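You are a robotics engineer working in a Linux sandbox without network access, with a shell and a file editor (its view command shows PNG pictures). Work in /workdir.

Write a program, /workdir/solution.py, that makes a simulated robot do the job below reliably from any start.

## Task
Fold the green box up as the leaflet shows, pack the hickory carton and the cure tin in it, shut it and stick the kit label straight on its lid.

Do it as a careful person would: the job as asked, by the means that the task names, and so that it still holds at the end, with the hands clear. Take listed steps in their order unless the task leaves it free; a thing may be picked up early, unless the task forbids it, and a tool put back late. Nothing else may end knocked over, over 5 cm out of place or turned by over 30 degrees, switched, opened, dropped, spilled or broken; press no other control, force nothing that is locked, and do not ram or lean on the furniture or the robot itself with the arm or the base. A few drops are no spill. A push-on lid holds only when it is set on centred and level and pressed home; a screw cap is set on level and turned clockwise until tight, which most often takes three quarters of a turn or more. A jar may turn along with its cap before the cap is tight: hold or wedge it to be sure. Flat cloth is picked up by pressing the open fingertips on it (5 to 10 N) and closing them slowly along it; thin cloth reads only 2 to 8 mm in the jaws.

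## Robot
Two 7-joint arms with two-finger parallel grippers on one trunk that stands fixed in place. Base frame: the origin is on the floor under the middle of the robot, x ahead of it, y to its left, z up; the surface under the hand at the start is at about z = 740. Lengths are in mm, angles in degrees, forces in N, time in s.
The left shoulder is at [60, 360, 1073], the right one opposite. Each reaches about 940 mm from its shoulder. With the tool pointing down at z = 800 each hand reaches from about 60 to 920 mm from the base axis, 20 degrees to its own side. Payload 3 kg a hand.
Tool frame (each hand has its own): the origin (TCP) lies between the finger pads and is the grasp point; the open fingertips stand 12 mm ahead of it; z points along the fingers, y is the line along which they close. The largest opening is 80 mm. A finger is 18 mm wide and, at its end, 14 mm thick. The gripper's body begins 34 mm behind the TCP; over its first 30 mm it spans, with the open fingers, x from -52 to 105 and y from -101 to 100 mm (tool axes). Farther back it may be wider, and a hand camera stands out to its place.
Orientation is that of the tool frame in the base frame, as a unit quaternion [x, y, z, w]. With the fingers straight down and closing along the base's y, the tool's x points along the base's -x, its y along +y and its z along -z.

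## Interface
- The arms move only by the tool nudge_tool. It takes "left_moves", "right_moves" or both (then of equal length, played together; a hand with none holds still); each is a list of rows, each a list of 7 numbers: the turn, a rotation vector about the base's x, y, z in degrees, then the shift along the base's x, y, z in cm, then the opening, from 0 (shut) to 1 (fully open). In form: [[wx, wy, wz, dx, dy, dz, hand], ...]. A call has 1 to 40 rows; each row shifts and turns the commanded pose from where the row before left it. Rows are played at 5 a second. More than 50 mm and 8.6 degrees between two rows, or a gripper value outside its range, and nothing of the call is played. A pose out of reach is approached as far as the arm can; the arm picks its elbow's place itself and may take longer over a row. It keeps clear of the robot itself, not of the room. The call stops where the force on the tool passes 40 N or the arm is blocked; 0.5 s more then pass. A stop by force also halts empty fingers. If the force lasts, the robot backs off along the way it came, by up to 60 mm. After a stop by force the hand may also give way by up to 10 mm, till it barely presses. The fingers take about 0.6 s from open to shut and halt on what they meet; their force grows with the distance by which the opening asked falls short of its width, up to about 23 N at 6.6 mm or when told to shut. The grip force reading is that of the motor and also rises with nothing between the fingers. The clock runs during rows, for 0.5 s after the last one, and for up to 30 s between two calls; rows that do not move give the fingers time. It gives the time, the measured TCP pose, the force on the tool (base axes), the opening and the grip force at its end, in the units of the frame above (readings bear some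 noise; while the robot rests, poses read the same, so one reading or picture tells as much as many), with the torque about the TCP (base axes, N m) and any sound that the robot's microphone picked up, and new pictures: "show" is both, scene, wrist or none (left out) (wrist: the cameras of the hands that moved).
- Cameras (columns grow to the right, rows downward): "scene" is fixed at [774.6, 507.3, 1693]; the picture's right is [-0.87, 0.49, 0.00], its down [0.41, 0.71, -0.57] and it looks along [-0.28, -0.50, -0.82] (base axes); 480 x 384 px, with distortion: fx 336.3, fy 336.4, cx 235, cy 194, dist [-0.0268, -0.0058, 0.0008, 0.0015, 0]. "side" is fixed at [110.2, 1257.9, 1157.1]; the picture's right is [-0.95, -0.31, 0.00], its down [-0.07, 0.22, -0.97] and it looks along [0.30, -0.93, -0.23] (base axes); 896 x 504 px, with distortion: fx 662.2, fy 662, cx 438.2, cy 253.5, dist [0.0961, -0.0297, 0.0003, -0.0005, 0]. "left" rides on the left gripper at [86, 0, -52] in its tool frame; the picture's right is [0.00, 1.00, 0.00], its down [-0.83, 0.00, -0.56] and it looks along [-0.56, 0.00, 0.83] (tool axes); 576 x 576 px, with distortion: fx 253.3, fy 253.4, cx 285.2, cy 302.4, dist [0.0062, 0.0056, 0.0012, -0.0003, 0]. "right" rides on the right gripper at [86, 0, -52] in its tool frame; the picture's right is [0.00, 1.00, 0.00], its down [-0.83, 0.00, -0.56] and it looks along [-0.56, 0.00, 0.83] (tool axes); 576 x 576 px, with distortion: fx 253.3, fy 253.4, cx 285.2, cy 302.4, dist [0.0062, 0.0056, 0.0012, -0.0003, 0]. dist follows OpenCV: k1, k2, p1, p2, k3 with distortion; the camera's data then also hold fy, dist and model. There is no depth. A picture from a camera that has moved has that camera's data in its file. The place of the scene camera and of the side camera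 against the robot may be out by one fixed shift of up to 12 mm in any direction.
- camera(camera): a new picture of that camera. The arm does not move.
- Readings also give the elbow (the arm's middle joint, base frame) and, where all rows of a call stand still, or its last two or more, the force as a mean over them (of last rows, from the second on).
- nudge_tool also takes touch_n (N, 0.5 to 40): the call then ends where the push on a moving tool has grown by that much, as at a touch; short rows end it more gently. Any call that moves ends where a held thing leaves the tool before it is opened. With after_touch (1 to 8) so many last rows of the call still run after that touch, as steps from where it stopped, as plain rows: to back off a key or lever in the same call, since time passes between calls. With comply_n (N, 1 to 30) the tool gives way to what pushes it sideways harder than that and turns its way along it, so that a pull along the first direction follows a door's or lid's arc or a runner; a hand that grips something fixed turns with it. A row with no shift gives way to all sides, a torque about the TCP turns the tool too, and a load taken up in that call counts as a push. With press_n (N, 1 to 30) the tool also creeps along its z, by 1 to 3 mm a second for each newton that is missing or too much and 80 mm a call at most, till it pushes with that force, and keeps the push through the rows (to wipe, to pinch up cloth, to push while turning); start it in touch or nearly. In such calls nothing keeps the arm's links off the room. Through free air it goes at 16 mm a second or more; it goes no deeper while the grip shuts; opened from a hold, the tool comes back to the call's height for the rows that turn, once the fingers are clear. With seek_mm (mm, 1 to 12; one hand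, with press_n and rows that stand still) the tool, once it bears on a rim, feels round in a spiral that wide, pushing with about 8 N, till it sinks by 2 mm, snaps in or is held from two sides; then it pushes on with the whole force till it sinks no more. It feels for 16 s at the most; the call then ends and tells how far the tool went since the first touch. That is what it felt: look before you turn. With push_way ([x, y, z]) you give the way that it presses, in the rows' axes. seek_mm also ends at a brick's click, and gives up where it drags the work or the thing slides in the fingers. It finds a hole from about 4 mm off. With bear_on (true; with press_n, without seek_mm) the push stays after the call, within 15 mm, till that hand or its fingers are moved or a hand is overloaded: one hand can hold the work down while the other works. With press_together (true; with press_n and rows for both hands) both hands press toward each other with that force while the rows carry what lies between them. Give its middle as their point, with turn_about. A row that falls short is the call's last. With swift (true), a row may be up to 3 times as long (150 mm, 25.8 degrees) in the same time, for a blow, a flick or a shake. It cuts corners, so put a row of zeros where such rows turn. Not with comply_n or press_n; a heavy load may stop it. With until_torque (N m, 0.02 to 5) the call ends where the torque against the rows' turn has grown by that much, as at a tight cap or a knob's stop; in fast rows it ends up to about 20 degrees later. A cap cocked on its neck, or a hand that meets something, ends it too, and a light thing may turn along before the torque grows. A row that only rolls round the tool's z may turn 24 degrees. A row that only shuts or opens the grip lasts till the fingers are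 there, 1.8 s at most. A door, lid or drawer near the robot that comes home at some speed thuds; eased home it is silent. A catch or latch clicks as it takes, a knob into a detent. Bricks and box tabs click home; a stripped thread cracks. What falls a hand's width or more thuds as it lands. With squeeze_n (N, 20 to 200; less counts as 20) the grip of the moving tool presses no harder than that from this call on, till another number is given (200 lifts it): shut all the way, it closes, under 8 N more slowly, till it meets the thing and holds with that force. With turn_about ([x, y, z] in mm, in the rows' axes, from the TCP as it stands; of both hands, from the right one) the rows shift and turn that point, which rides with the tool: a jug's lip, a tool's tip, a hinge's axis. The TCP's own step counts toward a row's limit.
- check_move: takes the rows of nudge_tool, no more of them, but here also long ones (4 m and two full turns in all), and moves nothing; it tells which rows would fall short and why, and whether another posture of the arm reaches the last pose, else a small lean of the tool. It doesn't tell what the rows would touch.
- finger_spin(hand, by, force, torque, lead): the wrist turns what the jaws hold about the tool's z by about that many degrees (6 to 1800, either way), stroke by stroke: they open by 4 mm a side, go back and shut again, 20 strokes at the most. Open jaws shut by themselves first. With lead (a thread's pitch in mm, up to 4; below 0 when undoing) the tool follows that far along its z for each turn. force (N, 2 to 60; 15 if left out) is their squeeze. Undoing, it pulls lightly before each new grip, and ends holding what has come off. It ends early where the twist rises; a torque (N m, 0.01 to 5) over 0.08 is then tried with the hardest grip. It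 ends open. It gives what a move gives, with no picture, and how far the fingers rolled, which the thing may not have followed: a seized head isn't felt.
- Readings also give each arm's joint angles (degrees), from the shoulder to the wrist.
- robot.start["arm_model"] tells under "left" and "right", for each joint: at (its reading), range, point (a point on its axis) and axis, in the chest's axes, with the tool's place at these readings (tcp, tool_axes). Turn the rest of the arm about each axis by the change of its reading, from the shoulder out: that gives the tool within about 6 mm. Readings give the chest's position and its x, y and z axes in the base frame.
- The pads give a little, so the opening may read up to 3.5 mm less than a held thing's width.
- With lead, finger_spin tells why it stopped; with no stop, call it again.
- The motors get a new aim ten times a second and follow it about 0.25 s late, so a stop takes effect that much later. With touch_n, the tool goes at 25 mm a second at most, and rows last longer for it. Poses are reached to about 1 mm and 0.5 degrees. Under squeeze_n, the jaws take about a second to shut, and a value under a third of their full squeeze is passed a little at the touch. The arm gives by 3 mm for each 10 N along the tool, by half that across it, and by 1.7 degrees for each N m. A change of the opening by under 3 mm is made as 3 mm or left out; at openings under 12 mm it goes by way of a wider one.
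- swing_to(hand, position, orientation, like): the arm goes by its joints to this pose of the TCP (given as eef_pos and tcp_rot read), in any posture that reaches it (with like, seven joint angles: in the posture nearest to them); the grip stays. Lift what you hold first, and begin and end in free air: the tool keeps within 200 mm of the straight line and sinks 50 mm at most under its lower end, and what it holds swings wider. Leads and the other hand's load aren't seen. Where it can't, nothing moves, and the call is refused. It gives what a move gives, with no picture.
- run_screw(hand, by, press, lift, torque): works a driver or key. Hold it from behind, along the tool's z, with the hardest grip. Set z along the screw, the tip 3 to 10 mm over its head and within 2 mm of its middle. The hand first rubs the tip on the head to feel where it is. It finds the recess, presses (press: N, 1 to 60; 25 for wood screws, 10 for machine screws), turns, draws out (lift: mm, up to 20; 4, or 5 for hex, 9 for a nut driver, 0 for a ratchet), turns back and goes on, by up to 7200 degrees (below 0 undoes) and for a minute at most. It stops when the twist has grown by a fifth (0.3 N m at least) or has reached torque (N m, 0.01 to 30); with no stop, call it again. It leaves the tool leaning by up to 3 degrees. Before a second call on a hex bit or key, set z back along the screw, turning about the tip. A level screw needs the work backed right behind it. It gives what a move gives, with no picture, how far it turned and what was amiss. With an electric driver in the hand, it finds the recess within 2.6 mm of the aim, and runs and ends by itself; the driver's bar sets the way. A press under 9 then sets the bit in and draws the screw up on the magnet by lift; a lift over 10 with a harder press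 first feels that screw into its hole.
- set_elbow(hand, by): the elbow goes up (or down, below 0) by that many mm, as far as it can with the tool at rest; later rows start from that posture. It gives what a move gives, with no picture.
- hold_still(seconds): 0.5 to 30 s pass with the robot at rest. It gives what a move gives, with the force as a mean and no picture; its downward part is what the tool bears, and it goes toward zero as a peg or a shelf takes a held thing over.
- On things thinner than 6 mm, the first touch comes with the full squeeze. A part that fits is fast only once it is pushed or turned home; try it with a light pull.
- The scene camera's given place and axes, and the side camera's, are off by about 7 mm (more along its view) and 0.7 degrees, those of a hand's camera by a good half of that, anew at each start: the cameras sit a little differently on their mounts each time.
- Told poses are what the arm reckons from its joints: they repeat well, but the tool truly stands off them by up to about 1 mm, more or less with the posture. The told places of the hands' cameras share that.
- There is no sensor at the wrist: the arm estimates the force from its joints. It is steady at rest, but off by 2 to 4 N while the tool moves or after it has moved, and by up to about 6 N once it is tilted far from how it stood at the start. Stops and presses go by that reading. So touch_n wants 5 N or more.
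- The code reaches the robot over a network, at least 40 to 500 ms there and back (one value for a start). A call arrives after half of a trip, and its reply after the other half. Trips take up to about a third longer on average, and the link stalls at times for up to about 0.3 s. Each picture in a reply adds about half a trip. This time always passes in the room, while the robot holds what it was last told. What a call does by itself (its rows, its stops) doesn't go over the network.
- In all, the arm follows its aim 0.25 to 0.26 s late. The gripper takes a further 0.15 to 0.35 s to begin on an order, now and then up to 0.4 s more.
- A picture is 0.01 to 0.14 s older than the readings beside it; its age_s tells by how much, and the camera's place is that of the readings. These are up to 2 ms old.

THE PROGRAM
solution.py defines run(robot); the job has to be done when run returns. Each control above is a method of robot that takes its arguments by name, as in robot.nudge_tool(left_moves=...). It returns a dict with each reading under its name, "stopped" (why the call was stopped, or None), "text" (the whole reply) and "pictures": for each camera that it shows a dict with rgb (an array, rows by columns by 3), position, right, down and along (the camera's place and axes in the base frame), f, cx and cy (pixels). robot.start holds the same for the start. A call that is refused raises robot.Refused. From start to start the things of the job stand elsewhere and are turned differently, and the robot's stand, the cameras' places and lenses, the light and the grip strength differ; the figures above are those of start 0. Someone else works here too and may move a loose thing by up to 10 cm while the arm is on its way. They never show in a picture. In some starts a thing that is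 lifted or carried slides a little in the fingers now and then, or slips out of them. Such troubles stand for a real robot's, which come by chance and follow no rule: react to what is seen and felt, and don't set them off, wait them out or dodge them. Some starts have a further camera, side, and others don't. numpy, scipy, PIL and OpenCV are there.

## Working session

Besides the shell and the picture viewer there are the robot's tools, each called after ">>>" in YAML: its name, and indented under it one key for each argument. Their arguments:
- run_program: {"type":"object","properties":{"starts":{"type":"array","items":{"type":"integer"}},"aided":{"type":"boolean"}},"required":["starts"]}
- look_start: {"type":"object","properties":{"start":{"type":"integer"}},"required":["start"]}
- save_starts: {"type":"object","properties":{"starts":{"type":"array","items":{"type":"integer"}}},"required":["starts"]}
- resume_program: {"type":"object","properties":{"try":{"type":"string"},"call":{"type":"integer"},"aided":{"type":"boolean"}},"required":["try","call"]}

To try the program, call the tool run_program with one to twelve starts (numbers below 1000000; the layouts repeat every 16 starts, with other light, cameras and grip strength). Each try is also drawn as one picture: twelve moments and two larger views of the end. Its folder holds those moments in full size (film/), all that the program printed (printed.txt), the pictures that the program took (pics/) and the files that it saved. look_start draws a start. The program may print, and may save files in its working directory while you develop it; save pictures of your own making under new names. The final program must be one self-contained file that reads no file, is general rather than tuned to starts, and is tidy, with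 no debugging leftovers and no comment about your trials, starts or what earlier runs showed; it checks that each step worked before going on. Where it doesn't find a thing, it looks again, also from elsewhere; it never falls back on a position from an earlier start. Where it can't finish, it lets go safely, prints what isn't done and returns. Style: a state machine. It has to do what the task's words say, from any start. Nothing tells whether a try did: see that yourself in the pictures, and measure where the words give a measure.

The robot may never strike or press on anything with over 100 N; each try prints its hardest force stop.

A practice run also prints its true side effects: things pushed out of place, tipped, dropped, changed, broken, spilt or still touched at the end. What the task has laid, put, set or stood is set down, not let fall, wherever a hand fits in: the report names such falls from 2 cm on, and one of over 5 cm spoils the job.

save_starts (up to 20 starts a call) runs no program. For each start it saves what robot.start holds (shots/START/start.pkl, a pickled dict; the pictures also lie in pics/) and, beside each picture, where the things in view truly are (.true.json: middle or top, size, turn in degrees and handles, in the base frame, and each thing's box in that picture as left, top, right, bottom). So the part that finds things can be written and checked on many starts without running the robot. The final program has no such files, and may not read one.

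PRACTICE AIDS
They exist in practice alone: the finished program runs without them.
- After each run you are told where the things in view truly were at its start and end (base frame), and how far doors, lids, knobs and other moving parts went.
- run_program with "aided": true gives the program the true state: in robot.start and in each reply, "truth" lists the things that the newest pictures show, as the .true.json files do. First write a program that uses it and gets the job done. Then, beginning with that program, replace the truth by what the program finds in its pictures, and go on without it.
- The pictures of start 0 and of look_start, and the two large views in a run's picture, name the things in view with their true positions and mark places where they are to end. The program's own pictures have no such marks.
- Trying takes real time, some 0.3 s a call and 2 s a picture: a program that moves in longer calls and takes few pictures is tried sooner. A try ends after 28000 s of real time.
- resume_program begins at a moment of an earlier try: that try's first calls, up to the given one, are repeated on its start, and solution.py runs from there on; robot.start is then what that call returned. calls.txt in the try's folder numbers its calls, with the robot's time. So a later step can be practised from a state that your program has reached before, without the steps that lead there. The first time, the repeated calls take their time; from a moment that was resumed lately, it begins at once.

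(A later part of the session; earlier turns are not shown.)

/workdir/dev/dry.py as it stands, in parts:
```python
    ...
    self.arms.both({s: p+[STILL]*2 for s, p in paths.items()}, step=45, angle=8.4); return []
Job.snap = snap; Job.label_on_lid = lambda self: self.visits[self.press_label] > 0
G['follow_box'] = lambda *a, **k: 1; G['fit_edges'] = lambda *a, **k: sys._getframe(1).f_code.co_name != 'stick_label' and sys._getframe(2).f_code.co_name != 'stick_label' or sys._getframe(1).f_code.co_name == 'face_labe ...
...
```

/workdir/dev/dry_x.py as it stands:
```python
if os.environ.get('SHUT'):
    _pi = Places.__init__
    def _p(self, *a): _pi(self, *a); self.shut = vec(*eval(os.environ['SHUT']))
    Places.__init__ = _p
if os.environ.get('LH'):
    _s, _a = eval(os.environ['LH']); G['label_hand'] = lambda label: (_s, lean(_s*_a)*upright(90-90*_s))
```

```bash
cd /workdir && sed -i 's/Job.label_on_lid = lambda self: self.visits\[self.press_label\] > 0/Job.label_on_lid = lambda self: G["Label"](self.box.pose, 68) if self.visits[self.press_label] > 0 else None/' dev/dry.py && for k in 15 2; do python3 dev/dry.py $k | tail -4; done; cat dev/dbg.py; cat sm.sh
```

```text
  shut_lid                       hands 999 arm  96 margin 27 l j4 err 1 j6 12l fast 12 
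  peel_label                     hands 999 arm 689 margin 26 r j4 err 0 j6 -1r fast 10 
  lay_label                      hands 999 arm  80 margin 27 r j4 err 0 j6 17r fast 19 
  press_on_lid<lay_label         hands 999 arm  80 margin 55 l j2 err 1 j6 68l fast 5 
  look<fold_tuck                 hands 999 arm 282 margin 0 l j4 err 0 j6 24l fast 15 
  shut_lid                       hands 999 arm  89 margin 23 r j7 err 1 j6 29l fast 12 l[-18 -7 64 145 10 39 -32]
  lay_label                      hands 999 arm  80 margin 8 l j4 err 0 j6 19l fast 16 
  press_on_lid<lay_label         hands 999 arm  80 margin 51 r j7 err 1 j6 74r fast 6 


# ================================================================ DEBUG LAYER
import os as _os, pickle as _pk, sys as _sys, time as _time, base64 as _b64, zlib as _zl, traceback as _tb
np.set_printoptions(precision=1, suppress=True, linewidth=250, formatter={'float': lambda x: '%.0f' % x})
_log = open('log.txt', 'w')
def print(*a):
    _log.write(' '.join(str(x) for x in a)+'\n'); _log.flush()
_NAMES = {'front': 'front wall', 'back': 'back wall', 'lid': 'lid', 'tuck': 'tuck flap', 'outer': 'outer wall', 'rim': 'wall top', 'inner': 'inner wall', 'front ear': 'front ear', 'back ear': 'back ear', 'wing': 'lid wing'}
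_SH = {'front': 'F', 'back': 'B', 'lid': 'lid', 'tuck': 'tk', 'outer': 'O', 'rim': 'T', 'inner': 'I', 'front ear': 'fe', 'back ear': 'be', 'wing': 'w'}
def _tn(c): return 'green box '+(_NAMES[c] if isinstance(c, str) else HAND[c[1]]+' '+_NAMES[c[0]])
def _sh(c): return _SH[c] if isinstance(c, str) else HAND[c[1]][0].upper()+_SH[c[0]]
class _D: n = 0; job = None; truth = {}; fresh = {}; looks = 0; reading = None
def _where():
    f = _sys._getframe(2); out = []
    while f and f.f_code.co_name != 'run':
        if f.f_code.co_name not in ('both', 'one', 'sided', 'press', 'ease_in', 'call', '<lambda>', '<dictcomp>') and not f.f_code.co_name.startswith('_'): out.append('%s:%d' % (f.f_code.co_name, f.f_lineno))
        f = f.f_back
    return out[0] if out else ''
class _Spy:
    def __init__(s, robot): s.r = robot; s.start = robot.start; s.Refused = robot.Refused
    def __getattr__(s, name):
        def call(**kw):
            try: r = getattr(s.r, name)(**kw)
            except s.Refused as e: print('REFUSED', name, str(e)[:150]); raise
            _D.n += 1
            if name != 'nudge_tool':
                print('  #%d %s %s' % (_D.n, name, r['text'][:150].replace('\n', ' / ') if name == 'check_move' else (np.array(kw['like']), np.array(r[kw['hand']+'_joint angles'])) if name == 'swing_to' else '')); return r
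            _D.fresh = {t['name']: t for t in r.get('truth') or []}; _D.truth.update(_D.fresh); a = _D.job.arms; old = a.reading; a.reading = _D.reading = r
            t = '  #%d %s t=%.0f' % (_D.n, _where(), r['time_s'])
            for side in SIDES:
                if HAND[side]+'_moves' in kw: t += ' | %s%s F%s g%.1f' % (HAND[side][0], np.array2string(a.at(side).tip, formatter={'float': lambda x: '%.1f' % x}), a.force(side), a.gap(side))
                elif np.linalg.norm(a.force(side)) > 7: t += ' | (%s F%s)' % (HAND[side][0], a.force(side))
            a.reading = old
            if r['stopped']: t += ' TOUCH' if 'as much as was asked' in r['stopped'] else ' STOP: '+str(r['stopped'])[:200]
            extra = [l for l in r['text'].split('\n') if not l.startswith(('left_', 'right_', 'time_s', 'chest', 'left joints', 'right joints', 'stops so far')) and l.strip() and l != r['stopped']]
            if 'out of reach' in r['text'] or 'blocked' in r['text'] or any(r[h+'_joint angles'][5] < 18 or r[h+'_joint angles'][3] > 160 or abs(r[h+'_joint angles'][2]) > 75 for h in ('left', 'right') if h+'_moves' in kw): t += ' J%s%s' % (np.array(r['left_joint angles']), np.array(r['right_joint angles']))
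            if extra: t += ' || '+' / '.join(extra)[:250]
            b = _D.fresh.get('green box')
            if b:
                t += ' ## '+' '.join('%s=%.0f' % (_sh(c), _D.fresh[_tn(c)]['now']) for c in SLOT if _tn(c) in _D.fresh and 1.5 < abs(_D.fresh[_tn(c)]['now']) and not (abs(_D.fresh[_tn(c)]['now']-90) < 1.5 and c[0] in ('outer', 'rim', 'inner', 'front ear', 'back ear')))
                t += ' box%s y%.0f' % (local(a.frame, vec(*b['centre']))[:2], wrap(b['yaw']-a.frame[2])) + (' tilt%d' % b['tilt'] if b['tilt'] else '')
            l = _D.fresh.get('kit label')
            if l and _where().startswith(('peel', 'lay', 'press_on', 'face_l')): t += ' label%s y%.1f t%d' % (np.array2string(local(a.frame, vec(*l['centre']))-Z*740, formatter={'float': lambda x: '%.1f' % x}), wrap(l['yaw']-a.frame[2]), l['tilt'])
            print(t); return r
        return call
def _pack_reading(r):
    r = {k: v for k, v in r.items() if k != 'arm_model'}
    r['pictures'] = {k: dict(p, rgb=cv2.imencode('.png', np.asarray(p['rgb']))[1]) for k, p in r['pictures'].items()}
    return r
_follow = follow_box
def follow_box(box, views, worked=(), **kw):
    prior = box.state.copy(); seen = box.last_seen.copy(); t0 = _time.process_time(); q = _follow(box, views, worked, **kw); T = _D.fresh; _D.looks += 1
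    _pk.dump(dict(reading=_pack_reading(_D.reading), prior=prior, last_seen=seen, worked=list(worked), mounts=_D.job.mounts, result=box.state.copy(), firm=box.firm, truth=dict(_D.truth), kw=kw), open('look%03d.pkl' % _D.n, 'wb'))
    t = 'LOOK #%d q=%.2f %s cpu%.1f' % (_D.n, q, box.pose, _time.process_time()-t0)
    if 'green box' in T: t += ' err[%.1f %.1f %.1f]' % (*(box.pose[:2]-T['green box']['centre'][:2]), wrap(box.pose[2]-T['green box']['yaw']))
    for c in SLOT:
        tr = T.get(_tn(c), {}).get('now')
        if (abs(box[c]) > 3 or abs(tr or 0) > 3) and not (abs(box[c]-90) < 4 and abs((tr or 90)-90) < 4 and not isinstance(c, str)): t += ' %s=%.0f' % (_sh(c), box[c])+('(%.0f)' % tr if tr is not None and abs(tr-box[c]) > 3 else '')
    print(t)
    if CHEAT and 'green box' in T:
        for c in SLOT:
            if _tn(c) in T and abs(T[_tn(c)]['now']-box[c]) > 6: box[c] = T[_tn(c)]['now']
        if np.linalg.norm(box.pose[:2]-T['green box']['centre'][:2]) > 4: box.state[:3] = (*T['green box']['centre'][:2], T['green box']['yaw'])
        return 1
    return q
_find_item = find_item
def find_item(item, views, *a, **k):
    lie = _find_item(item, views, *a, **k); T = _D.truth.get(item.name)
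    if len(a) > 1 or not lie: _pk.dump(dict(reading=_pack_reading(_D.reading), mounts=_D.job.mounts, args=a, item=item.name), open('item%03d.pkl' % _D.n, 'wb'))
    print('ITEM', item.name, lie and (lie.pose, lie.size[2]), T and lie and 'err[%.1f %.1f %.1f]' % (*(lie.pose[:2]-T['centre'][:2]), wrap(lie.pose[2]-T['yaw'], 180))); return lie
def _save_job(job, name):
    d = {k: v for k, v in job.__dict__.items() if k not in ('arms', 'views', 'visits', 'taken_from')}
    d['box'] = job.box and job.box.state; d['firm'] = job.box and job.box.firm; d['label'] = job.label and job.label.state; d['room'] = job.room and np.clip(job.room.distance, -60, 120).round().astype(np.int8)
    d['lies'] = {i.name: l and tuple(l) for i, l in job.lies.items()}; d['packed'] = [i.name for i in job.packed]; d['asked'] = job.arms.asked_gap; d['state'] = name; d['n'] = _D.n
    open('state%03d.bin' % _D.n, 'wb').write(_b64.b64encode(_zl.compress(_pk.dumps(d))))
def _load_job(job, blob):
    d = _pk.loads(_zl.decompress(_b64.b64decode(blob))); N = {i.name: i for i in ITEMS}
    job.arms.asked_gap = d.pop('asked'); name = d.pop('state'); _D.n = d.pop('n'); job.__dict__.update(d); job.fresh = False
    job.box = Box(d['box']); job.box.firm = job.__dict__.pop('firm', set()); job.label = Label(d['label'][:3], d['label'][3]); job.room = Room.__new__(Room); job.room.distance = d['room'].astype(float)
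    job.lies = {N[k]: Lie(*l) for k, l in d['lies'].items()}; job.packed = {N[k] for k in d['packed']}
    return getattr(job, FIRST or name)
class _End(BaseException): pass
def _wrap_state(name):
    f = getattr(Job, name)
    def g(self):
        _save_job(self, name)
        if name == STOP_AT: raise _End
        print('STATE %s #%d t=%.0f' % (name, _D.n, self.arms.reading['time_s']))
        try: return f(self)
        except Trouble as e:
            print('TROUBLE', name, e); _D.troubles = getattr(_D, 'troubles', 0)+1
            if _D.troubles > MAX_TROUBLE: raise _End
            raise
    g.__name__ = name; g.__doc__ = f.__doc__; setattr(Job, name, g)
for _n, _f in list(vars(Job).items()):
    if callable(_f) and (_f.__doc__ or 'A')[0].islower() and not _n.startswith('_'): _wrap_state(_n)
def run(robot):
    job = _D.job = Job(_Spy(robot))
    try: job.run(_load_job(job, BLOB) if BLOB else None)
    except _End: print('END')
    except Exception: print(_tb.format_exc())
    T = _D.truth
    if 'green box' in T and 'kit label' in T:
        p = vec(*T['green box']['centre'][:2], T['green box']['yaw']); print('RESULT', *['%s%s y%.0f t%d;' % (n, local(p, vec(*T[n]['centre']))-Z*740, wrap(T[n]['yaw']-p[2], 180 if n != 'kit label' else 360), T[n]['tilt']) for n in ('kit label', 'cure tin', 'hickory carton') if n in T], *['%s=%.0f' % (_sh(c), T[_tn(c)]['now']) for c in SLOT if _tn(c) in T and abs(T[_tn(c)]['now']-90) > 4], T['kit label'].get('foot_top_z'))
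    print('FINISHED #%d t=%.0f' % (_D.n, job.arms.reading['time_s']))
_held = Job.held_label
def _h(self, side):
    p = _held(self, side); print('HELD', np.array2string(p, formatter={'float': lambda x: '%.1f' % x}))
    _pk.dump(dict(reading=_pack_reading(_D.reading), mounts=self.mounts, frame=self.arms.frame, side=side), open('held%03d.pkl' % _D.n, 'wb')); return p
Job.held_label = _h
_fit = fit_edges
def fit_edges(shape, *a, **k):
    q = _fit(shape, *a, **k)
    if isinstance(shape, Label): print('FIT', _sys._getframe(1).f_code.co_name, '%.2f' % q, np.array2string(shape.state, formatter={'float': lambda x: '%.1f' % x}))
    return q
#!/bin/bash
# sm.sh run-number: short summary of each start
for R in /workdir/runs/$1_start*; do echo "== $(basename $R)"
grep -E '^(STATE|TROUBLE|RESULT|FINISHED|Not done|Traceback|letting)|STOP|out of reach|Error' $R/log.txt | grep -v 'held thing left the tool.*##' | sed -E 's/ \(the readings are from after.*measured one//; s/; the commanded pose is now the measured one//; s/ J\[[^]]*\]\[[^]]*\]//; s/, approached as far as the arm can//' | awk '/^STATE/{if($2==p){n++}else{if(p)printf "%s%s%s ", p, s, (n>1?"x" n:""); p=$2; s=$3; n=1}; next} {if(p)printf "%s%s%s", p, s, (n>1?"x" n:""); p=""; print ""; printf "%s ", substr($0,1,'${W:-230}')} END{print ""}'
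done
```

>>> run_program:
  starts: [223,219,220,212,214,217,210,211]
  aided: true

```text
start 223: the program ran to its end; ended at 943 s after 378 calls; force stops 2, the hardest at 40 N; side effects: none; picture: runs/131_start223/film.png
truly, at the start (base frame, mm): green box middle [512.0, -95.0, 742.0], turned 81.0 degrees; hickory carton middle [476.0, 314.0, 750.0], turned -141.0 degrees; green box inside top [508.0, -95.0, 743.0], turned 81.0 degrees; cure tin middle [389.0, 196.0, 750.0], turned -91.0 degrees; kit label middle [573.0, -451.0, 815.0], turned -89.0 degrees; green box right inner wall middle [547.0, 114.0, 742.0], turned to -0.0 degrees (shut 90.0, open 0.0); green box right wall top middle [541.0, 79.0, 742.0], turned to -0.0 degrees (shut 90.0, open 0.0); green box right outer wall middle [535.0, 44.0, 742.0], turned to -0.0 degrees (shut 90.0, open 0.0); green box right back ear middle [438.0, 54.0, 742.0], turned to -0.0 degrees (shut 90.0, open 0.0); green box right front ear middle [631.0, 22.0, 742.0], turned to -0.0 degrees (shut 90.0, open 0.0); green box left front ear middle [587.0, -244.0, 742.0], turned to -0.0 degrees (shut 90.0, open 0.0); green box left wall top middle [483.0, -270.0, 742.0], turned to -0.0 degrees (shut 90.0, open 0.0); green box left inner wall middle [478.0, -305.0, 742.0], turned to -0.0 degrees (shut 90.0, open 0.0); green box left outer wall middle [489.0, -235.0, 742.0], turned to 0.0 degrees (shut 90.0, open 0.0); label feeder middle [599.0, -450.0, 777.0], turned -89.0 degrees; green box right lid wing middle [337.0, 57.0, 742.0], turned to 0.0 degrees (shut 90.0, open 0.0)
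truly, at the end (base frame, mm): green box middle [501.0, 51.0, 741.0], turned -90.0 degrees; hickory carton middle [504.0, 9.0, 753.0], turned -180.0 degrees; green box inside top [505.0, 51.0, 743.0], turned -90.0 degrees; cure tin middle [505.0, 91.0, 753.0], turned 0.0 degrees; kit label middle [501.0, 33.0, 806.0], turned -90.0 degrees; green box right wall top middle [500.0, -55.0, 807.0], turned to 89.7 degrees (shut 90.0, open 0.0); green box left wall top middle [501.0, 156.0, 807.0], turned to 90.1 degrees (shut 90.0, open 0.0); green box right lid wing middle [501.0, -46.0, 780.0], turned to 90.4 degrees (shut 90.0, open 0.0); green box right outer wall middle [500.0, -58.0, 774.0], turned to 89.6 degrees (shut 90.0, open 0.0); green box left outer wall middle [501.0, 159.0, 774.0], turned to 89.6 degrees (shut 90.0, open 0.0); green box left lid wing middle [501.0, 146.0, 780.0], turned to 93.3 degrees (shut 90.0, open 0.0); green box right inner wall middle [500.0, -51.0, 775.0], turned to 89.7 degrees (shut 90.0, open 0.0); green box right back ear middle [536.0, -55.0, 772.0], turned to 89.6 degrees (shut 90.0, open 0.0); green box left inner wall middle [501.0, 152.0, 774.0], turned to 89.3 degrees (shut 90.0, open 0.0); green box left back ear middle [537.0, 156.0, 772.0], turned to 89.6 degrees (shut 90.0, open 0.0); green box right front ear middle [463.0, -54.0, 773.0], turned to 89.6 degrees (shut 90.0, open 0.0)
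truly, parts that move: green box right inner wall turns from 90 (shut) to 0 (open) degrees: -0 at the start, -0 to 106.5 on the way, 89.7 at the end; green box right wall top turns from 90 (shut) to 0 (open) degrees: -0 at the start, -0.1 to 91.9 on the way, 89.7 at the end; green box right outer wall turns from 90 (shut) to 0 (open) degrees: -0 at the start, -0 to 91 on the way, 89.6 at the end; green box right back ear turns from 90 (shut) to 0 (open) degrees: -0 at the start, -2.4 to 162.9 on the way, 89.6 at the end; green box right front ear turns from 90 (shut) to 0 (open) degrees: -0 at the start, -49.9 to 158.9 on the way, 89.6 at the end; green box left front ear turns from 90 (shut) to 0 (open) degrees: -0 at the start, -50.8 to 157.9 on the way, 89.6 at the end; green box left wall top turns from 90 (shut) to 0 (open) degrees: -0 at the start, -0 to 99.3 on the way, 90.1 at the end; green box left inner wall turns from 90 (shut) to 0 (open) degrees: -0 at the start, -0 to 101.2 on the way, 89.3 at the end

start 219: the program ran to its end; ended at 800 s after 339 calls; force stops 1, the hardest at 40 N; side effects: none; picture: runs/131_start219/film.png
truly, at the start (base frame, mm): green box middle [464.0, -93.0, 741.0], turned -114.0 degrees; hickory carton middle [402.0, 269.0, 750.0], turned 119.0 degrees; green box inside top [467.0, -95.0, 743.0], turned -114.0 degrees; cure tin middle [523.0, 375.0, 750.0], turned -172.0 degrees; kit label middle [452.0, -461.0, 815.0], turned -85.0 degrees; green box left inner wall middle [551.0, 100.0, 741.0], turned to 0.0 degrees (shut 90.0, open 0.0); green box left wall top middle [536.0, 68.0, 741.0], turned to 0.0 degrees (shut 90.0, open 0.0); green box left outer wall middle [522.0, 35.0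, 741.0], turned to 0.0 degrees (shut 90.0, open 0.0); green box left front ear middle [430.0, 70.0, 741.0], turned to -0.0 degrees (shut 90.0, open 0.0); green box left back ear middle [608.0, -11.0, 741.0], turned to 0.0 degrees (shut 90.0, open 0.0); green box right back ear middle [498.0, -257.0, 741.0], turned to 0.0 degrees (shut 90.0, open 0.0); green box right outer wall middle [406.0, -222.0, 741.0], turned to 0.0 degrees (shut 90.0, open 0.0); green box right wall top middle [391.0, -255.0, 741.0], turned to 0.0 degrees (shut 90.0, open 0.0); green box right inner wall middle [377.0, -287.0, 741.0], turned to 0.0 degrees (shut 90.0, open 0.0); green box right lid wing middle [594.0, -285.0, 741.0], turned to 0.0 degrees (shut 90.0, open 0.0); green box back wall middle [554.0, -134.0, 741.0], turned to -0.0 degrees (shut 90.0, open 0.0)
truly, at the end (base frame, mm): green box middle [502.0, 49.0, 741.0], turned -90.0 degrees; hickory carton middle [506.0, 9.0, 753.0], turned 179.0 degrees; green box inside top [506.0, 49.0, 743.0], turned -90.0 degrees; cure tin middle [505.0, 91.0, 753.0], turned -180.0 degrees; kit label middle [502.0, 31.0, 806.0], turned -91.0 degrees; green box right wall top middle [501.0, -56.0, 807.0], turned to 88.3 degrees (shut 90.0, open 0.0); green box left wall top middle [502.0, 154.0, 807.0], turned to 90.3 degrees (shut 90.0, open 0.0); green box right lid wing middle [502.0, -48.0, 780.0], turned to 89.7 degrees (shut 90.0, open 0.0); green box right outer wall middle [501.0, -59.0, 774.0], turned to 89.6 degrees (shut 90.0, open 0.0); green box left lid wing middle [502.0, 146.0, 780.0], turned to 89.7 degrees (shut 90.0, open 0.0); green box left outer wall middle [502.0, 158.0, 774.0], turned to 89.6 degrees (shut 90.0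, open 0.0); green box right inner wall middle [501.0, -52.0, 775.0], turned to 91.0 degrees (shut 90.0, open 0.0); green box right back ear middle [537.0, -56.0, 772.0], turned to 89.6 degrees (shut 90.0, open 0.0); green box left inner wall middle [502.0, 151.0, 774.0], turned to 89.1 degrees (shut 90.0, open 0.0); green box left back ear middle [538.0, 154.0, 772.0], turned to 89.6 degrees (shut 90.0, open 0.0); green box right front ear middle [464.0, -56.0, 773.0], turned to 89.6 degrees (shut 90.0, open 0.0)
truly, parts that move: green box left inner wall turns from 90 (shut) to 0 (open) degrees: 0 at the start, 0 to 105.6 on the way, 89.1 at the end; green box left wall top turns from 90 (shut) to 0 (open) degrees: 0 at the start, 0 to 99.4 on the way, 90.3 at the end; green box left outer wall turns from 90 (shut) to 0 (open) degrees: 0 at the start, 0 to 90.3 on the way, 89.6 at the end; green box left front ear turns from 90 (shut) to 0 (open) degrees: -0 at the start, -54.1 to 159.4 on the way, 89.6 at the end; green box left back ear turns from 90 (shut) to 0 (open) degrees: 0 at the start, -1.3 to 157.6 on the way, 89.6 at the end; green box right back ear turns from 90 (shut) to 0 (open) degrees: 0 at the start, -2.3 to 161.9 on the way, 89.6 at the end; green box right outer wall turns from 90 (shut) to 0 (open) degrees: 0 at the start, 0 to 91.3 on the way, 89.6 at the end; green box right wall top turns from 90 (shut) to 0 (open) degrees: 0 at the start, -0.1 to 88.4 on the way, 88.3 at the end

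start 220: the program ran to its end; ended at 946 s after 361 calls; force stops 0; side effects: none; picture: runs/131_start220/film.png
truly, at the start (base frame, mm): green box middle [722.0, 80.0, 742.0], turned 70.0 degrees; hickory carton middle [671.0, 468.0, 750.0], turned 157.0 degrees; green box inside top [719.0, 82.0, 743.0], turned 70.0 degrees; cure tin middle [503.0, 339.0, 750.0], turned 119.0 degrees; kit label middle [699.0, -276.0, 815.0], turned -54.0 degrees; green box left inner wall middle [650.0, -119.0, 742.0], turned to -0.0 degrees (shut 90.0, open 0.0); green box left wall top middle [662.0, -86.0, 742.0], turned to -0.0 degrees (shut 90.0, open 0.0); label feeder middle [720.0, -261.0, 777.0], turned -54.0 degrees; green box left outer wall middle [674.0, -52.0, 742.0], turned to 0.0 degrees (shut 90.0, open 0.0); green box left back ear middle [584.0, -13.0, 742.0], turned to -0.0 degrees (shut 90.0, open 0.0); green box left front ear middle [768.0, -80.0, 742.0], turned to -0.0 degrees (shut 90.0, open 0.0); green box left lid wing middle [495.0, 34.0, 742.0], turned to -0.0 degrees (shut 90.0, open 0.0); green box tuck flap middle [450.0, 179.0, 742.0], turned to 0.0 degrees (shut 90.0, open 0.0); green box right lid wing middle [578.0, 262.0, 742.0], turned to -0.0 degrees (shut 90.0, open 0.0); green box back wall middle [629.0, 114.0, 742.0], turned to -0.0 degrees (shut 90.0, open 0.0); green box lid middle [538.0, 147.0, 742.0], turned to -0.0 degrees (shut 90.0, open 0.0)
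truly, at the end (base frame, mm): green box middle [519.0, 55.0, 741.0], turned -91.0 degrees; hickory carton middle [520.0, 13.0, 753.0], turned 179.0 degrees; green box inside top [523.0, 55.0, 743.0], turned -91.0 degrees; cure tin middle [525.0, 97.0, 753.0], turned 179.0 degrees; kit label middle [519.0, 37.0, 806.0], turned -92.0 degrees; green box left wall top middle [521.0, 160.0, 807.0], turned to 80.8 degrees (shut 90.0, open 0.0); green box right wall top middle [516.0, -50.0, 807.0], turned to 87.1 degrees (shut 90.0, open 0.0); green box right lid wing middle [517.0, -42.0, 780.0], turned to 90.8 degrees (shut 90.0, open 0.0); green box right outer wall middle [516.0, -54.0, 774.0], turned to 89.6 degrees (shut 90.0, open 0.0); green box left lid wing middle [521.0, 151.0, 780.0], turned to 91.6 degrees (shut 90.0, open 0.0); green box left outer wall middle [521.0, 163.0, 774.0], turned to 89.6 degrees (shut 90.0, open 0.0); green box left inner wall middle [521.0, 156.0, 776.0], turned to 98.4 degrees (shut 90.0, open 0.0); green box right back ear middle [552.0, -51.0, 772.0], turned to 89.6 degrees (shut 90.0, open 0.0); green box right inner wall middle [516.0, -46.0, 775.0], turned to 92.3 degrees (shut 90.0, open 0.0); green box left back ear middle [557.0, 159.0, 772.0], turned to 89.6 degrees (shut 90.0, open 0.0); green box left front ear middle [484.0, 161.0, 773.0], turned to 89.6 degrees (shut 90.0, open 0.0)
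truly, parts that move: green box left inner wall turns from 90 (shut) to 0 (open) degrees: -0 at the start, -0 to 107.9 on the way, 98.4 at the end; green box left wall top turns from 90 (shut) to 0 (open) degrees: -0 at the start, -0 to 99.5 on the way, 80.8 at the end; green box left outer wall turns from 90 (shut) to 0 (open) degrees: 0 at the start, 0 to 90.4 on the way, 89.6 at the end; green box left back ear turns from 90 (shut) to 0 (open) degrees: -0 at the start, -1.2 to 161.5 on the way, 89.6 at the end; green box left front ear turns from 90 (shut) to 0 (open) degrees: -0 at the start, -53.9 to 161.3 on the way, 89.6 at the end; green box left lid wing turns from 90 (shut) to 0 (open) degrees: -0 at the start, -0 to 167.4 on the way, 91.6 at the end; green box tuck flap turns from 90 (shut) to 0 (open) degrees: 0 at the start, -0.4 to 113.2 on the way, 88.1 at the end; green box right lid wing turns from 90 (shut) to 0 (open) degrees: -0 at the start, -0 to 167.3 on the way, 90.8 at the end

start 212: the program ran to its end; ended at 841 s after 348 calls; force stops 0; side effects: none; picture: runs/131_start212/film.png
truly, at the start (base frame, mm): green box middle [593.0, 122.0, 742.0], turned 172.0 degrees; hickory carton middle [726.0, 368.0, 750.0], turned 84.0 degrees; green box inside top [592.0, 118.0, 743.0], turned 172.0 degrees; cure tin middle [550.0, 325.0, 750.0], turned 117.0 degrees; kit label middle [553.0, -361.0, 815.0], turned -128.0 degrees; green box tuck flap middle [554.0, -166.0, 742.0], turned to 0.0 degrees (shut 90.0, open 0.0); green box lid middle [567.0, -73.0, 742.0], turned to -0.0 degrees (shut 90.0, open 0.0); green box right lid wing middle [446.0, -58.0, 742.0], turned to 0.0 degrees (shut 90.0, open 0.0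); green box right front ear middle [472.0, 236.0, 742.0], turned to -0.0 degrees (shut 90.0, open 0.0); green box back wall middle [580.0, 23.0, 742.0], turned to -0.0 degrees (shut 90.0, open 0.0); green box left lid wing middle [687.0, -91.0, 742.0], turned to -0.0 degrees (shut 90.0, open 0.0); green box right back ear middle [446.0, 43.0, 742.0], turned to -0.0 degrees (shut 90.0, open 0.0); green box right inner wall middle [383.0, 150.0, 742.0], turned to -0.0 degrees (shut 90.0, open 0.0); green box right wall top middle [418.0, 145.0, 742.0], turned to -0.0 degrees (shut 90.0, open 0.0); green box right outer wall middle [453.0, 140.0, 742.0], turned to -0.0 degrees (shut 90.0, open 0.0); label feeder middle [573.0, -377.0, 777.0], turned -128.0 degrees
truly, at the end (base frame, mm): green box middle [499.0, 51.0, 741.0], turned -91.0 degrees; hickory carton middle [502.0, 9.0, 753.0], turned -1.0 degrees; green box inside top [503.0, 51.0, 743.0], turned -91.0 degrees; cure tin middle [501.0, 91.0, 753.0], turned -180.0 degrees; kit label middle [498.0, 32.0, 806.0], turned -91.0 degrees; green box left wall top middle [500.0, 157.0, 806.0], turned to 90.6 degrees (shut 90.0, open 0.0); green box right wall top middle [498.0, -54.0, 807.0], turned to 88.4 degrees (shut 90.0, open 0.0); green box left lid wing middle [500.0, 148.0, 780.0], turned to 91.6 degrees (shut 90.0, open 0.0); green box left outer wall middle [500.0, 160.0, 774.0], turned to 89.6 degrees (shut 90.0, open 0.0); green box right lid wing middle [498.0, -46.0, 780.0], turned to 89.1 degrees (shut 90.0, open 0.0); green box right outer wall middle [498.0, -57.0, 774.0], turned to 89.6 degrees (shut 90.0, open 0.0); green box left inner wall middle [500.0, 153.0, 774.0], turned to 88.7 degrees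 (shut 90.0, open 0.0); green box left back ear middle [536.0, 156.0, 772.0], turned to 89.6 degrees (shut 90.0, open 0.0); green box right inner wall middle [498.0, -50.0, 775.0], turned to 91.0 degrees (shut 90.0, open 0.0); green box right back ear middle [534.0, -54.0, 772.0], turned to 89.6 degrees (shut 90.0, open 0.0); green box left front ear middle [463.0, 157.0, 773.0], turned to 89.6 degrees (shut 90.0, open 0.0)
truly, parts that move: green box tuck flap turns from 90 (shut) to 0 (open) degrees: 0 at the start, -1.2 to 113.9 on the way, 88.1 at the end; green box lid turns from 90 (shut) to 0 (open) degrees: -0 at the start, -67.7 to 91.5 on the way, 91.5 at the end; green box right lid wing turns from 90 (shut) to 0 (open) degrees: 0 at the start, 0 to 164.8 on the way, 89.1 at the end; green box right front ear turns from 90 (shut) to 0 (open) degrees: -0 at the start, -49.4 to 160.2 on the way, 89.6 at the end; green box back wall turns from 90 (shut) to 0 (open) degrees: -0 at the start, -0 to 91.2 on the way, 90.6 at the end; green box left lid wing turns from 90 (shut) to 0 (open) degrees: -0 at the start, -0 to 168.6 on the way, 91.6 at the end; green box right back ear turns from 90 (shut) to 0 (open) degrees: -0 at the start, -2.3 to 162.9 on the way, 89.6 at the end; green box right inner wall turns from 90 (shut) to 0 (open) degrees: -0 at the start, -0 to 109.7 on the way, 91 at the end

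start 214: the program ran to its end; ended at 893 s after 345 calls; force stops 1, the hardest at 40 N; side effects: none; picture: runs/131_start214/film.png
truly, at the start (base frame, mm): green box middle [520.0, 25.0, 741.0], turned -56.0 degrees; hickory carton middle [563.0, 283.0, 752.0], turned -85.0 degrees; green box inside top [524.0, 27.0, 743.0], turned -56.0 degrees; cure tin middle [508.0, 396.0, 750.0], turned -11.0 degrees; kit label middle [519.0, -405.0, 815.0], turned -93.0 degrees; green box right front ear middle [515.0, -142.0, 741.0], turned to -0.0 degrees (shut 90.0, open 0.0); green box right outer wall middle [599.0, -92.0, 741.0], turned to 0.0 degrees (shut 90.0, open 0.0); green box right wall top middle [619.0, -122.0, 741.0], turned to 0.0 degrees (shut 90.0, open 0.0); green box left back ear middle [526.0, 191.0, 741.0], turned to 0.0 degrees (shut 90.0, open 0.0); green box right inner wall middle [639.0, -151.0, 741.0], turned to 0.0 degrees (shut 90.0, open 0.0); green box left inner wall middle [401.0, 201.0, 741.0], turned to 0.0 degrees (shut 90.0, open 0.0); green box front wall middle [438.0, -30.0, 741.0], turned to 0.0 degrees (shut 90.0, open 0.0); green box left wall top middle [421.0, 171.0, 741.0], turned to 0.0 degrees (shut 90.0, open 0.0); green box left lid wing middle [616.0, 236.0, 741.0], turned to -0.0 degrees (shut 90.0, open 0.0); green box left outer wall middle [441.0, 142.0, 741.0], turned to 0.0 degrees (shut 90.0, open 0.0); green box right back ear middle [677.0, -32.0, 741.0], turned to 0.0 degrees (shut 90.0, open 0.0)
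truly, at the end (base frame, mm): green box middle [501.0, 50.0, 741.0], turned -90.0 degrees; hickory carton middle [503.0, 7.0, 753.0], turned 0.0 degrees; green box inside top [505.0, 50.0, 743.0], turned -90.0 degrees; cure tin middle [503.0, 89.0, 753.0], turned -1.0 degrees; kit label middle [500.0, 30.0, 806.0], turned -90.0 degrees; green box right wall top middle [500.0, -56.0, 807.0], turned to 89.8 degrees (shut 90.0, open 0.0); green box left wall top middle [501.0, 155.0, 807.0], turned to 86.1 degrees (shut 90.0, open 0.0); green box right lid wing middle [500.0, -47.0, 780.0], turned to 90.4 degrees (shut 90.0, open 0.0); green box right outer wall middle [500.0, -59.0, 774.0], turned to 89.6 degrees (shut 90.0, open 0.0); green box left outer wall middle [501.0, 158.0, 774.0], turned to 89.6 degrees (shut 90.0, open 0.0); green box left lid wing middle [502.0, 146.0, 780.0], turned to 92.4 degrees (shut 90.0, open 0.0); green box right inner wall middle [500.0, -52.0, 775.0], turned to 89.6 degrees (shut 90.0, open 0.0); green box right back ear middle [536.0, -56.0, 772.0], turned to 89.6 degrees (shut 90.0, open 0.0); green box left inner wall middle [501.0, 151.0, 775.0], turned to 93.3 degrees (shut 90.0, open 0.0); green box left back ear middle [538.0, 154.0, 772.0], turned to 89.6 degrees (shut 90.0, open 0.0); green box right front ear middle [463.0, -55.0, 773.0], turned to 89.6 degrees (shut 90.0, open 0.0)
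truly, parts that move: green box right front ear turns from 90 (shut) to 0 (open) degrees: -0 at the start, -50.2 to 158.9 on the way, 89.6 at the end; green box right outer wall turns from 90 (shut) to 0 (open) degrees: 0 at the start, 0 to 90.4 on the way, 89.6 at the end; green box right wall top turns from 90 (shut) to 0 (open) degrees: 0 at the start, -0.1 to 98.4 on the way, 89.8 at the end; green box left back ear turns from 90 (shut) to 0 (open) degrees: 0 at the start, -1.2 to 161.3 on the way, 89.6 at the end; green box right inner wall turns from 90 (shut) to 0 (open) degrees: 0 at the start, 0 to 109.5 on the way, 89.6 at the end; green box left inner wall turns from 90 (shut) to 0 (open) degrees: 0 at the start, 0 to 110.4 on the way, 93.3 at the end; green box front wall turns from 90 (shut) to 0 (open) degrees: 0 at the start, 0 to 153.9 on the way, 89.4 at the end; green box left wall top turns from 90 (shut) to 0 (open) degrees: 0 at the start, 0 to 99.4 on the way, 86.1 at the end

start 217: the program ran to its end; ended at 843 s after 349 calls; force stops 1, the hardest at 40 N; side effects: none; picture: runs/131_start217/film.png
truly, at the start (base frame, mm): green box middle [527.0, -30.0, 742.0], turned -64.0 degrees; hickory carton middle [655.0, 326.0, 750.0], turned -121.0 degrees; green box inside top [531.0, -29.0, 743.0], turned -64.0 degrees; cure tin middle [513.0, 360.0, 750.0], turned 60.0 degrees; kit label middle [452.0, -319.0, 815.0], turned -111.0 degrees; green box left inner wall middle [433.0, 160.0, 742.0], turned to -0.0 degrees (shut 90.0, open 0.0); green box left back ear middle [555.0, 134.0, 742.0], turned to -0.0 degrees (shut 90.0, open 0.0); green box left wall top middle [449.0, 128.0, 742.0], turned to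 -0.0 degrees (shut 90.0, open 0.0); green box left lid wing middle [651.0, 166.0, 742.0], turned to 0.0 degrees (shut 90.0, open 0.0); green box right wall top middle [605.0, -189.0, 742.0], turned to -0.0 degrees (shut 90.0, open 0.0); green box right inner wall middle [621.0, -221.0, 742.0], turned to -0.0 degrees (shut 90.0, open 0.0); green box right outer wall middle [589.0, -157.0, 742.0], turned to 0.0 degrees (shut 90.0, open 0.0); label feeder middle [477.0, -328.0, 777.0], turned -111.0 degrees; green box left outer wall middle [465.0, 96.0, 742.0], turned to 0.0 degrees (shut 90.0, open 0.0); green box right front ear middle [499.0, -195.0, 742.0], turned to -0.0 degrees (shut 90.0, open 0.0); green box right back ear middle [674.0, -108.0, 742.0], turned to -0.0 degrees (shut 90.0, open 0.0)
truly, at the end (base frame, mm): green box middle [499.0, 48.0, 741.0], turned -91.0 degrees; hickory carton middle [500.0, 9.0, 753.0], turned 180.0 degrees; green box inside top [503.0, 48.0, 743.0], turned -91.0 degrees; cure tin middle [501.0, 91.0, 753.0], turned 0.0 degrees; kit label middle [499.0, 31.0, 806.0], turned -90.0 degrees; green box right wall top middle [498.0, -57.0, 807.0], turned to 89.0 degrees (shut 90.0, open 0.0); green box left wall top middle [500.0, 154.0, 807.0], turned to 89.8 degrees (shut 90.0, open 0.0); label feeder middle [477.0, -328.0, 777.0], turned -111.0 degrees; green box right lid wing middle [498.0, -48.0, 780.0], turned to 91.5 degrees (shut 90.0, open 0.0); green box right outer wall middle [498.0, -60.0, 774.0], turned to 89.6 degrees (shut 90.0, open 0.0); green box left lid wing middle [500.0, 146.0, 780.0], turned to 89.1 degrees (shut 90.0, open 0.0); green box left outer wall middle [500.0, 157.0, 774.0], turned to 89.6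 degrees (shut 90.0, open 0.0); green box right inner wall middle [498.0, -53.0, 775.0], turned to 90.4 degrees (shut 90.0, open 0.0); green box right back ear middle [534.0, -57.0, 772.0], turned to 89.6 degrees (shut 90.0, open 0.0); green box left inner wall middle [499.0, 150.0, 775.0], turned to 89.6 degrees (shut 90.0, open 0.0); green box left back ear middle [536.0, 153.0, 772.0], turned to 89.6 degrees (shut 90.0, open 0.0)
truly, parts that move: green box left inner wall turns from 90 (shut) to 0 (open) degrees: -0 at the start, -0 to 101.5 on the way, 89.6 at the end; green box left back ear turns from 90 (shut) to 0 (open) degrees: -0 at the start, -1.3 to 156.9 on the way, 89.6 at the end; green box left wall top turns from 90 (shut) to 0 (open) degrees: -0 at the start, -0.1 to 99.5 on the way, 89.8 at the end; green box left lid wing turns from 90 (shut) to 0 (open) degrees: 0 at the start, 0 to 164.3 on the way, 89.1 at the end; green box right wall top turns from 90 (shut) to 0 (open) degrees: -0 at the start, -0.1 to 98.8 on the way, 89 at the end; green box right inner wall turns from 90 (shut) to 0 (open) degrees: -0 at the start, -0 to 108.7 on the way, 90.4 at the end; green box right outer wall turns from 90 (shut) to 0 (open) degrees: 0 at the start, 0 to 90.4 on the way, 89.6 at the end; green box left outer wall turns from 90 (shut) to 0 (open) degrees: 0 at the start, 0 to 90.4 on the way, 89.6 at the end

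start 210: the program ran to its end; ended at 925 s after 352 calls; force stops 0; side effects: none; picture: runs/131_start210/film.png
truly, at the start (base frame, mm): green box middle [398.0, 124.0, 741.0], turned -126.0 degrees; hickory carton middle [592.0, 424.0, 750.0], turned 120.0 degrees; green box inside top [401.0, 121.0, 743.0], turned -126.0 degrees; cure tin middle [334.0, 430.0, 750.0], turned -97.0 degrees; kit label middle [327.0, -272.0, 815.0], turned -113.0 degrees; green box left inner wall middle [523.0, 295.0, 741.0], turned to 0.0 degrees (shut 90.0, open 0.0); green box tuck flap middle [631.0, -48.0, 741.0], turned to -0.0 degrees (shut 90.0, open 0.0); green box lid middle [556.0, 7.0, 741.0], turned to -0.0 degrees (shut 90.0, open 0.0); green box left front ear middle [399.0, 290.0, 741.0], turned to -0.0 degrees (shut 90.0, open 0.0); green box left wall top middle [503.0, 266.0, 741.0], turned to 0.0 degrees (shut 90.0, open 0.0); green box right lid wing middle [485.0, -91.0, 741.0], turned to 0.0 degrees (shut 90.0, open 0.0); green box left outer wall middle [481.0, 237.0, 741.0], turned to 0.0 degrees (shut 90.0, open 0.0); green box left lid wing middle [629.0, 104.0, 741.0], turned to 0.0 degrees (shut 90.0, open 0.0); green box back wall middle [478.0, 65.0, 741.0], turned to -0.0 degrees (shut 90.0, open 0.0); green box right back ear middle [396.0, -43.0, 741.0], turned to 0.0 degrees (shut 90.0, open 0.0); green box left back ear middle [556.0, 174.0, 741.0], turned to 0.0 degrees (shut 90.0, open 0.0)
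truly, at the end (base frame, mm): green box middle [466.0, 21.0, 741.0], turned -70.0 degrees; hickory carton middle [484.0, -18.0, 753.0], turned -159.0 degrees; green box inside top [470.0, 22.0, 743.0], turned -70.0 degrees; cure tin middle [455.0, 60.0, 753.0], turned -160.0 degrees; kit label middle [471.0, 3.0, 806.0], turned -71.0 degrees; green box right wall top middle [501.0, -79.0, 807.0], turned to 90.0 degrees (shut 90.0, open 0.0); green box left wall top middle [431.0, 120.0, 806.0], turned to 90.4 degrees (shut 90.0, open 0.0); label feeder middle [351.0, -282.0, 777.0], turned -113.0 degrees; green box left back ear middle [465.0, 132.0, 772.0], turned to 89.6 degrees (shut 90.0, open 0.0); green box right lid wing middle [499.0, -71.0, 780.0], turned to 90.4 degrees (shut 90.0, open 0.0); green box right outer wall middle [502.0, -82.0, 774.0], turned to 89.6 degrees (shut 90.0, open 0.0); green box right inner wall middle [500.0, -75.0, 774.0], turned to 89.3 degrees (shut 90.0, open 0.0); green box left lid wing middle [434.0, 111.0, 780.0], turned to 93.8 degrees (shut 90.0, open 0.0); green box left outer wall middle [429.0, 123.0, 774.0], turned to 89.6 degrees (shut 90.0, open 0.0); green box left inner wall middle [432.0, 116.0, 774.0], turned to 88.9 degrees (shut 90.0, open 0.0); green box left front ear middle [396.0, 107.0, 773.0], turned to 89.6 degrees (shut 90.0, open 0.0)
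truly, parts that move: green box left inner wall turns from 90 (shut) to 0 (open) degrees: 0 at the start, 0 to 99.7 on the way, 88.9 at the end; green box tuck flap turns from 90 (shut) to 0 (open) degrees: -0 at the start, -1.3 to 113.9 on the way, 88.1 at the end; green box lid turns from 90 (shut) to 0 (open) degrees: -0 at the start, -66.9 to 91.5 on the way, 91.5 at the end; green box left front ear turns from 90 (shut) to 0 (open) degrees: -0 at the start, -52.9 to 159.8 on the way, 89.6 at the end; green box left wall top turns from 90 (shut) to 0 (open) degrees: 0 at the start, 0 to 99.5 on the way, 90.4 at the end; green box right lid wing turns from 90 (shut) to 0 (open) degrees: 0 at the start, 0 to 164.1 on the way, 90.4 at the end; green box left outer wall turns from 90 (shut) to 0 (open) degrees: 0 at the start, 0 to 90.4 on the way, 89.6 at the end; green box left lid wing turns from 90 (shut) to 0 (open) degrees: 0 at the start, 0 to 171.7 on the way, 93.8 at the end

start 211: the program ran to its end; ended at 854 s after 344 calls; force stops 0; side effects: none; picture: runs/131_start211/film.png
truly, at the start (base frame, mm): green box middle [435.0, 110.0, 741.0], turned -120.0 degrees; hickory carton middle [671.0, 350.0, 750.0], turned -95.0 degrees; green box inside top [438.0, 108.0, 743.0], turned -120.0 degrees; cure tin middle [385.0, 348.0, 750.0], turned 67.0 degrees; kit label middle [498.0, -247.0, 815.0], turned -116.0 degrees; curing kit leaflet middle [841.0, -14.0, 873.0], turned -95.0 degrees; green box tuck flap middle [686.0, -34.0, 741.0], turned to -0.0 degrees (shut 90.0, open 0.0); green box right lid wing middle [546.0, -94.0, 741.0], turned to 0.0 degrees (shut 90.0, open 0.0); green box lid middle [605.0, 12.0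, 741.0], turned to -0.0 degrees (shut 90.0, open 0.0); label feeder middle [521.0, -258.0, 777.0], turned -116.0 degrees; green box left front ear middle [417.0, 276.0, 741.0], turned to -0.0 degrees (shut 90.0, open 0.0); green box right back ear middle [452.0, -55.0, 741.0], turned to 0.0 degrees (shut 90.0, open 0.0); green box back wall middle [521.0, 61.0, 741.0], turned to 0.0 degrees (shut 90.0, open 0.0); green box left wall top middle [523.0, 264.0, 742.0], turned to 0.0 degrees (shut 90.0, open 0.0); green box left inner wall middle [540.0, 294.0, 742.0], turned to 0.0 degrees (shut 90.0, open 0.0); green box left outer wall middle [505.0, 232.0, 742.0], turned to 0.0 degrees (shut 90.0, open 0.0)
truly, at the end (base frame, mm): green box middle [471.0, 53.0, 741.0], turned -91.0 degrees; hickory carton middle [473.0, 12.0, 753.0], turned 180.0 degrees; green box inside top [475.0, 53.0, 743.0], turned -91.0 degrees; cure tin middle [473.0, 95.0, 753.0], turned -2.0 degrees; kit label middle [470.0, 34.0, 806.0], turned -91.0 degrees; green box right wall top middle [469.0, -52.0, 807.0], turned to 88.5 degrees (shut 90.0, open 0.0); green box left wall top middle [472.0, 159.0, 807.0], turned to 89.2 degrees (shut 90.0, open 0.0); label feeder middle [521.0, -258.0, 777.0], turned -116.0 degrees; green box right lid wing middle [470.0, -43.0, 780.0], turned to 90.4 degrees (shut 90.0, open 0.0); green box right outer wall middle [469.0, -55.0, 774.0], turned to 89.6 degrees (shut 90.0, open 0.0); green box left lid wing middle [473.0, 150.0, 780.0], turned to 91.0 degrees (shut 90.0, open 0.0); green box left outer wall middle [472.0, 162.0, 774.0], turned to 89.6 degrees (shut 90.0, open 0.0); green box right back ear middle [505.0, -52.0, 772.0], turned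 to 89.6 degrees (shut 90.0, open 0.0); green box right inner wall middle [469.0, -48.0, 775.0], turned to 90.9 degrees (shut 90.0, open 0.0); green box left inner wall middle [472.0, 155.0, 775.0], turned to 90.2 degrees (shut 90.0, open 0.0); green box left back ear middle [508.0, 158.0, 772.0], turned to 89.6 degrees (shut 90.0, open 0.0)
truly, parts that move: green box tuck flap turns from 90 (shut) to 0 (open) degrees: -0 at the start, -0 to 113.1 on the way, 88.1 at the end; green box right lid wing turns from 90 (shut) to 0 (open) degrees: 0 at the start, 0 to 164.6 on the way, 90.4 at the end; green box lid turns from 90 (shut) to 0 (open) degrees: -0 at the start, -68.1 to 91.5 on the way, 91.5 at the end; green box left front ear turns from 90 (shut) to 0 (open) degrees: -0 at the start, -52.2 to 159.2 on the way, 89.6 at the end; green box right back ear turns from 90 (shut) to 0 (open) degrees: 0 at the start, -2.4 to 160.9 on the way, 89.6 at the end; green box back wall turns from 90 (shut) to 0 (open) degrees: 0 at the start, 0 to 91.2 on the way, 90.6 at the end; green box left wall top turns from 90 (shut) to 0 (open) degrees: 0 at the start, 0 to 99.5 on the way, 89.2 at the end; green box left inner wall turns from 90 (shut) to 0 (open) degrees: 0 at the start, 0 to 105.1 on the way, 90.2 at the end
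```

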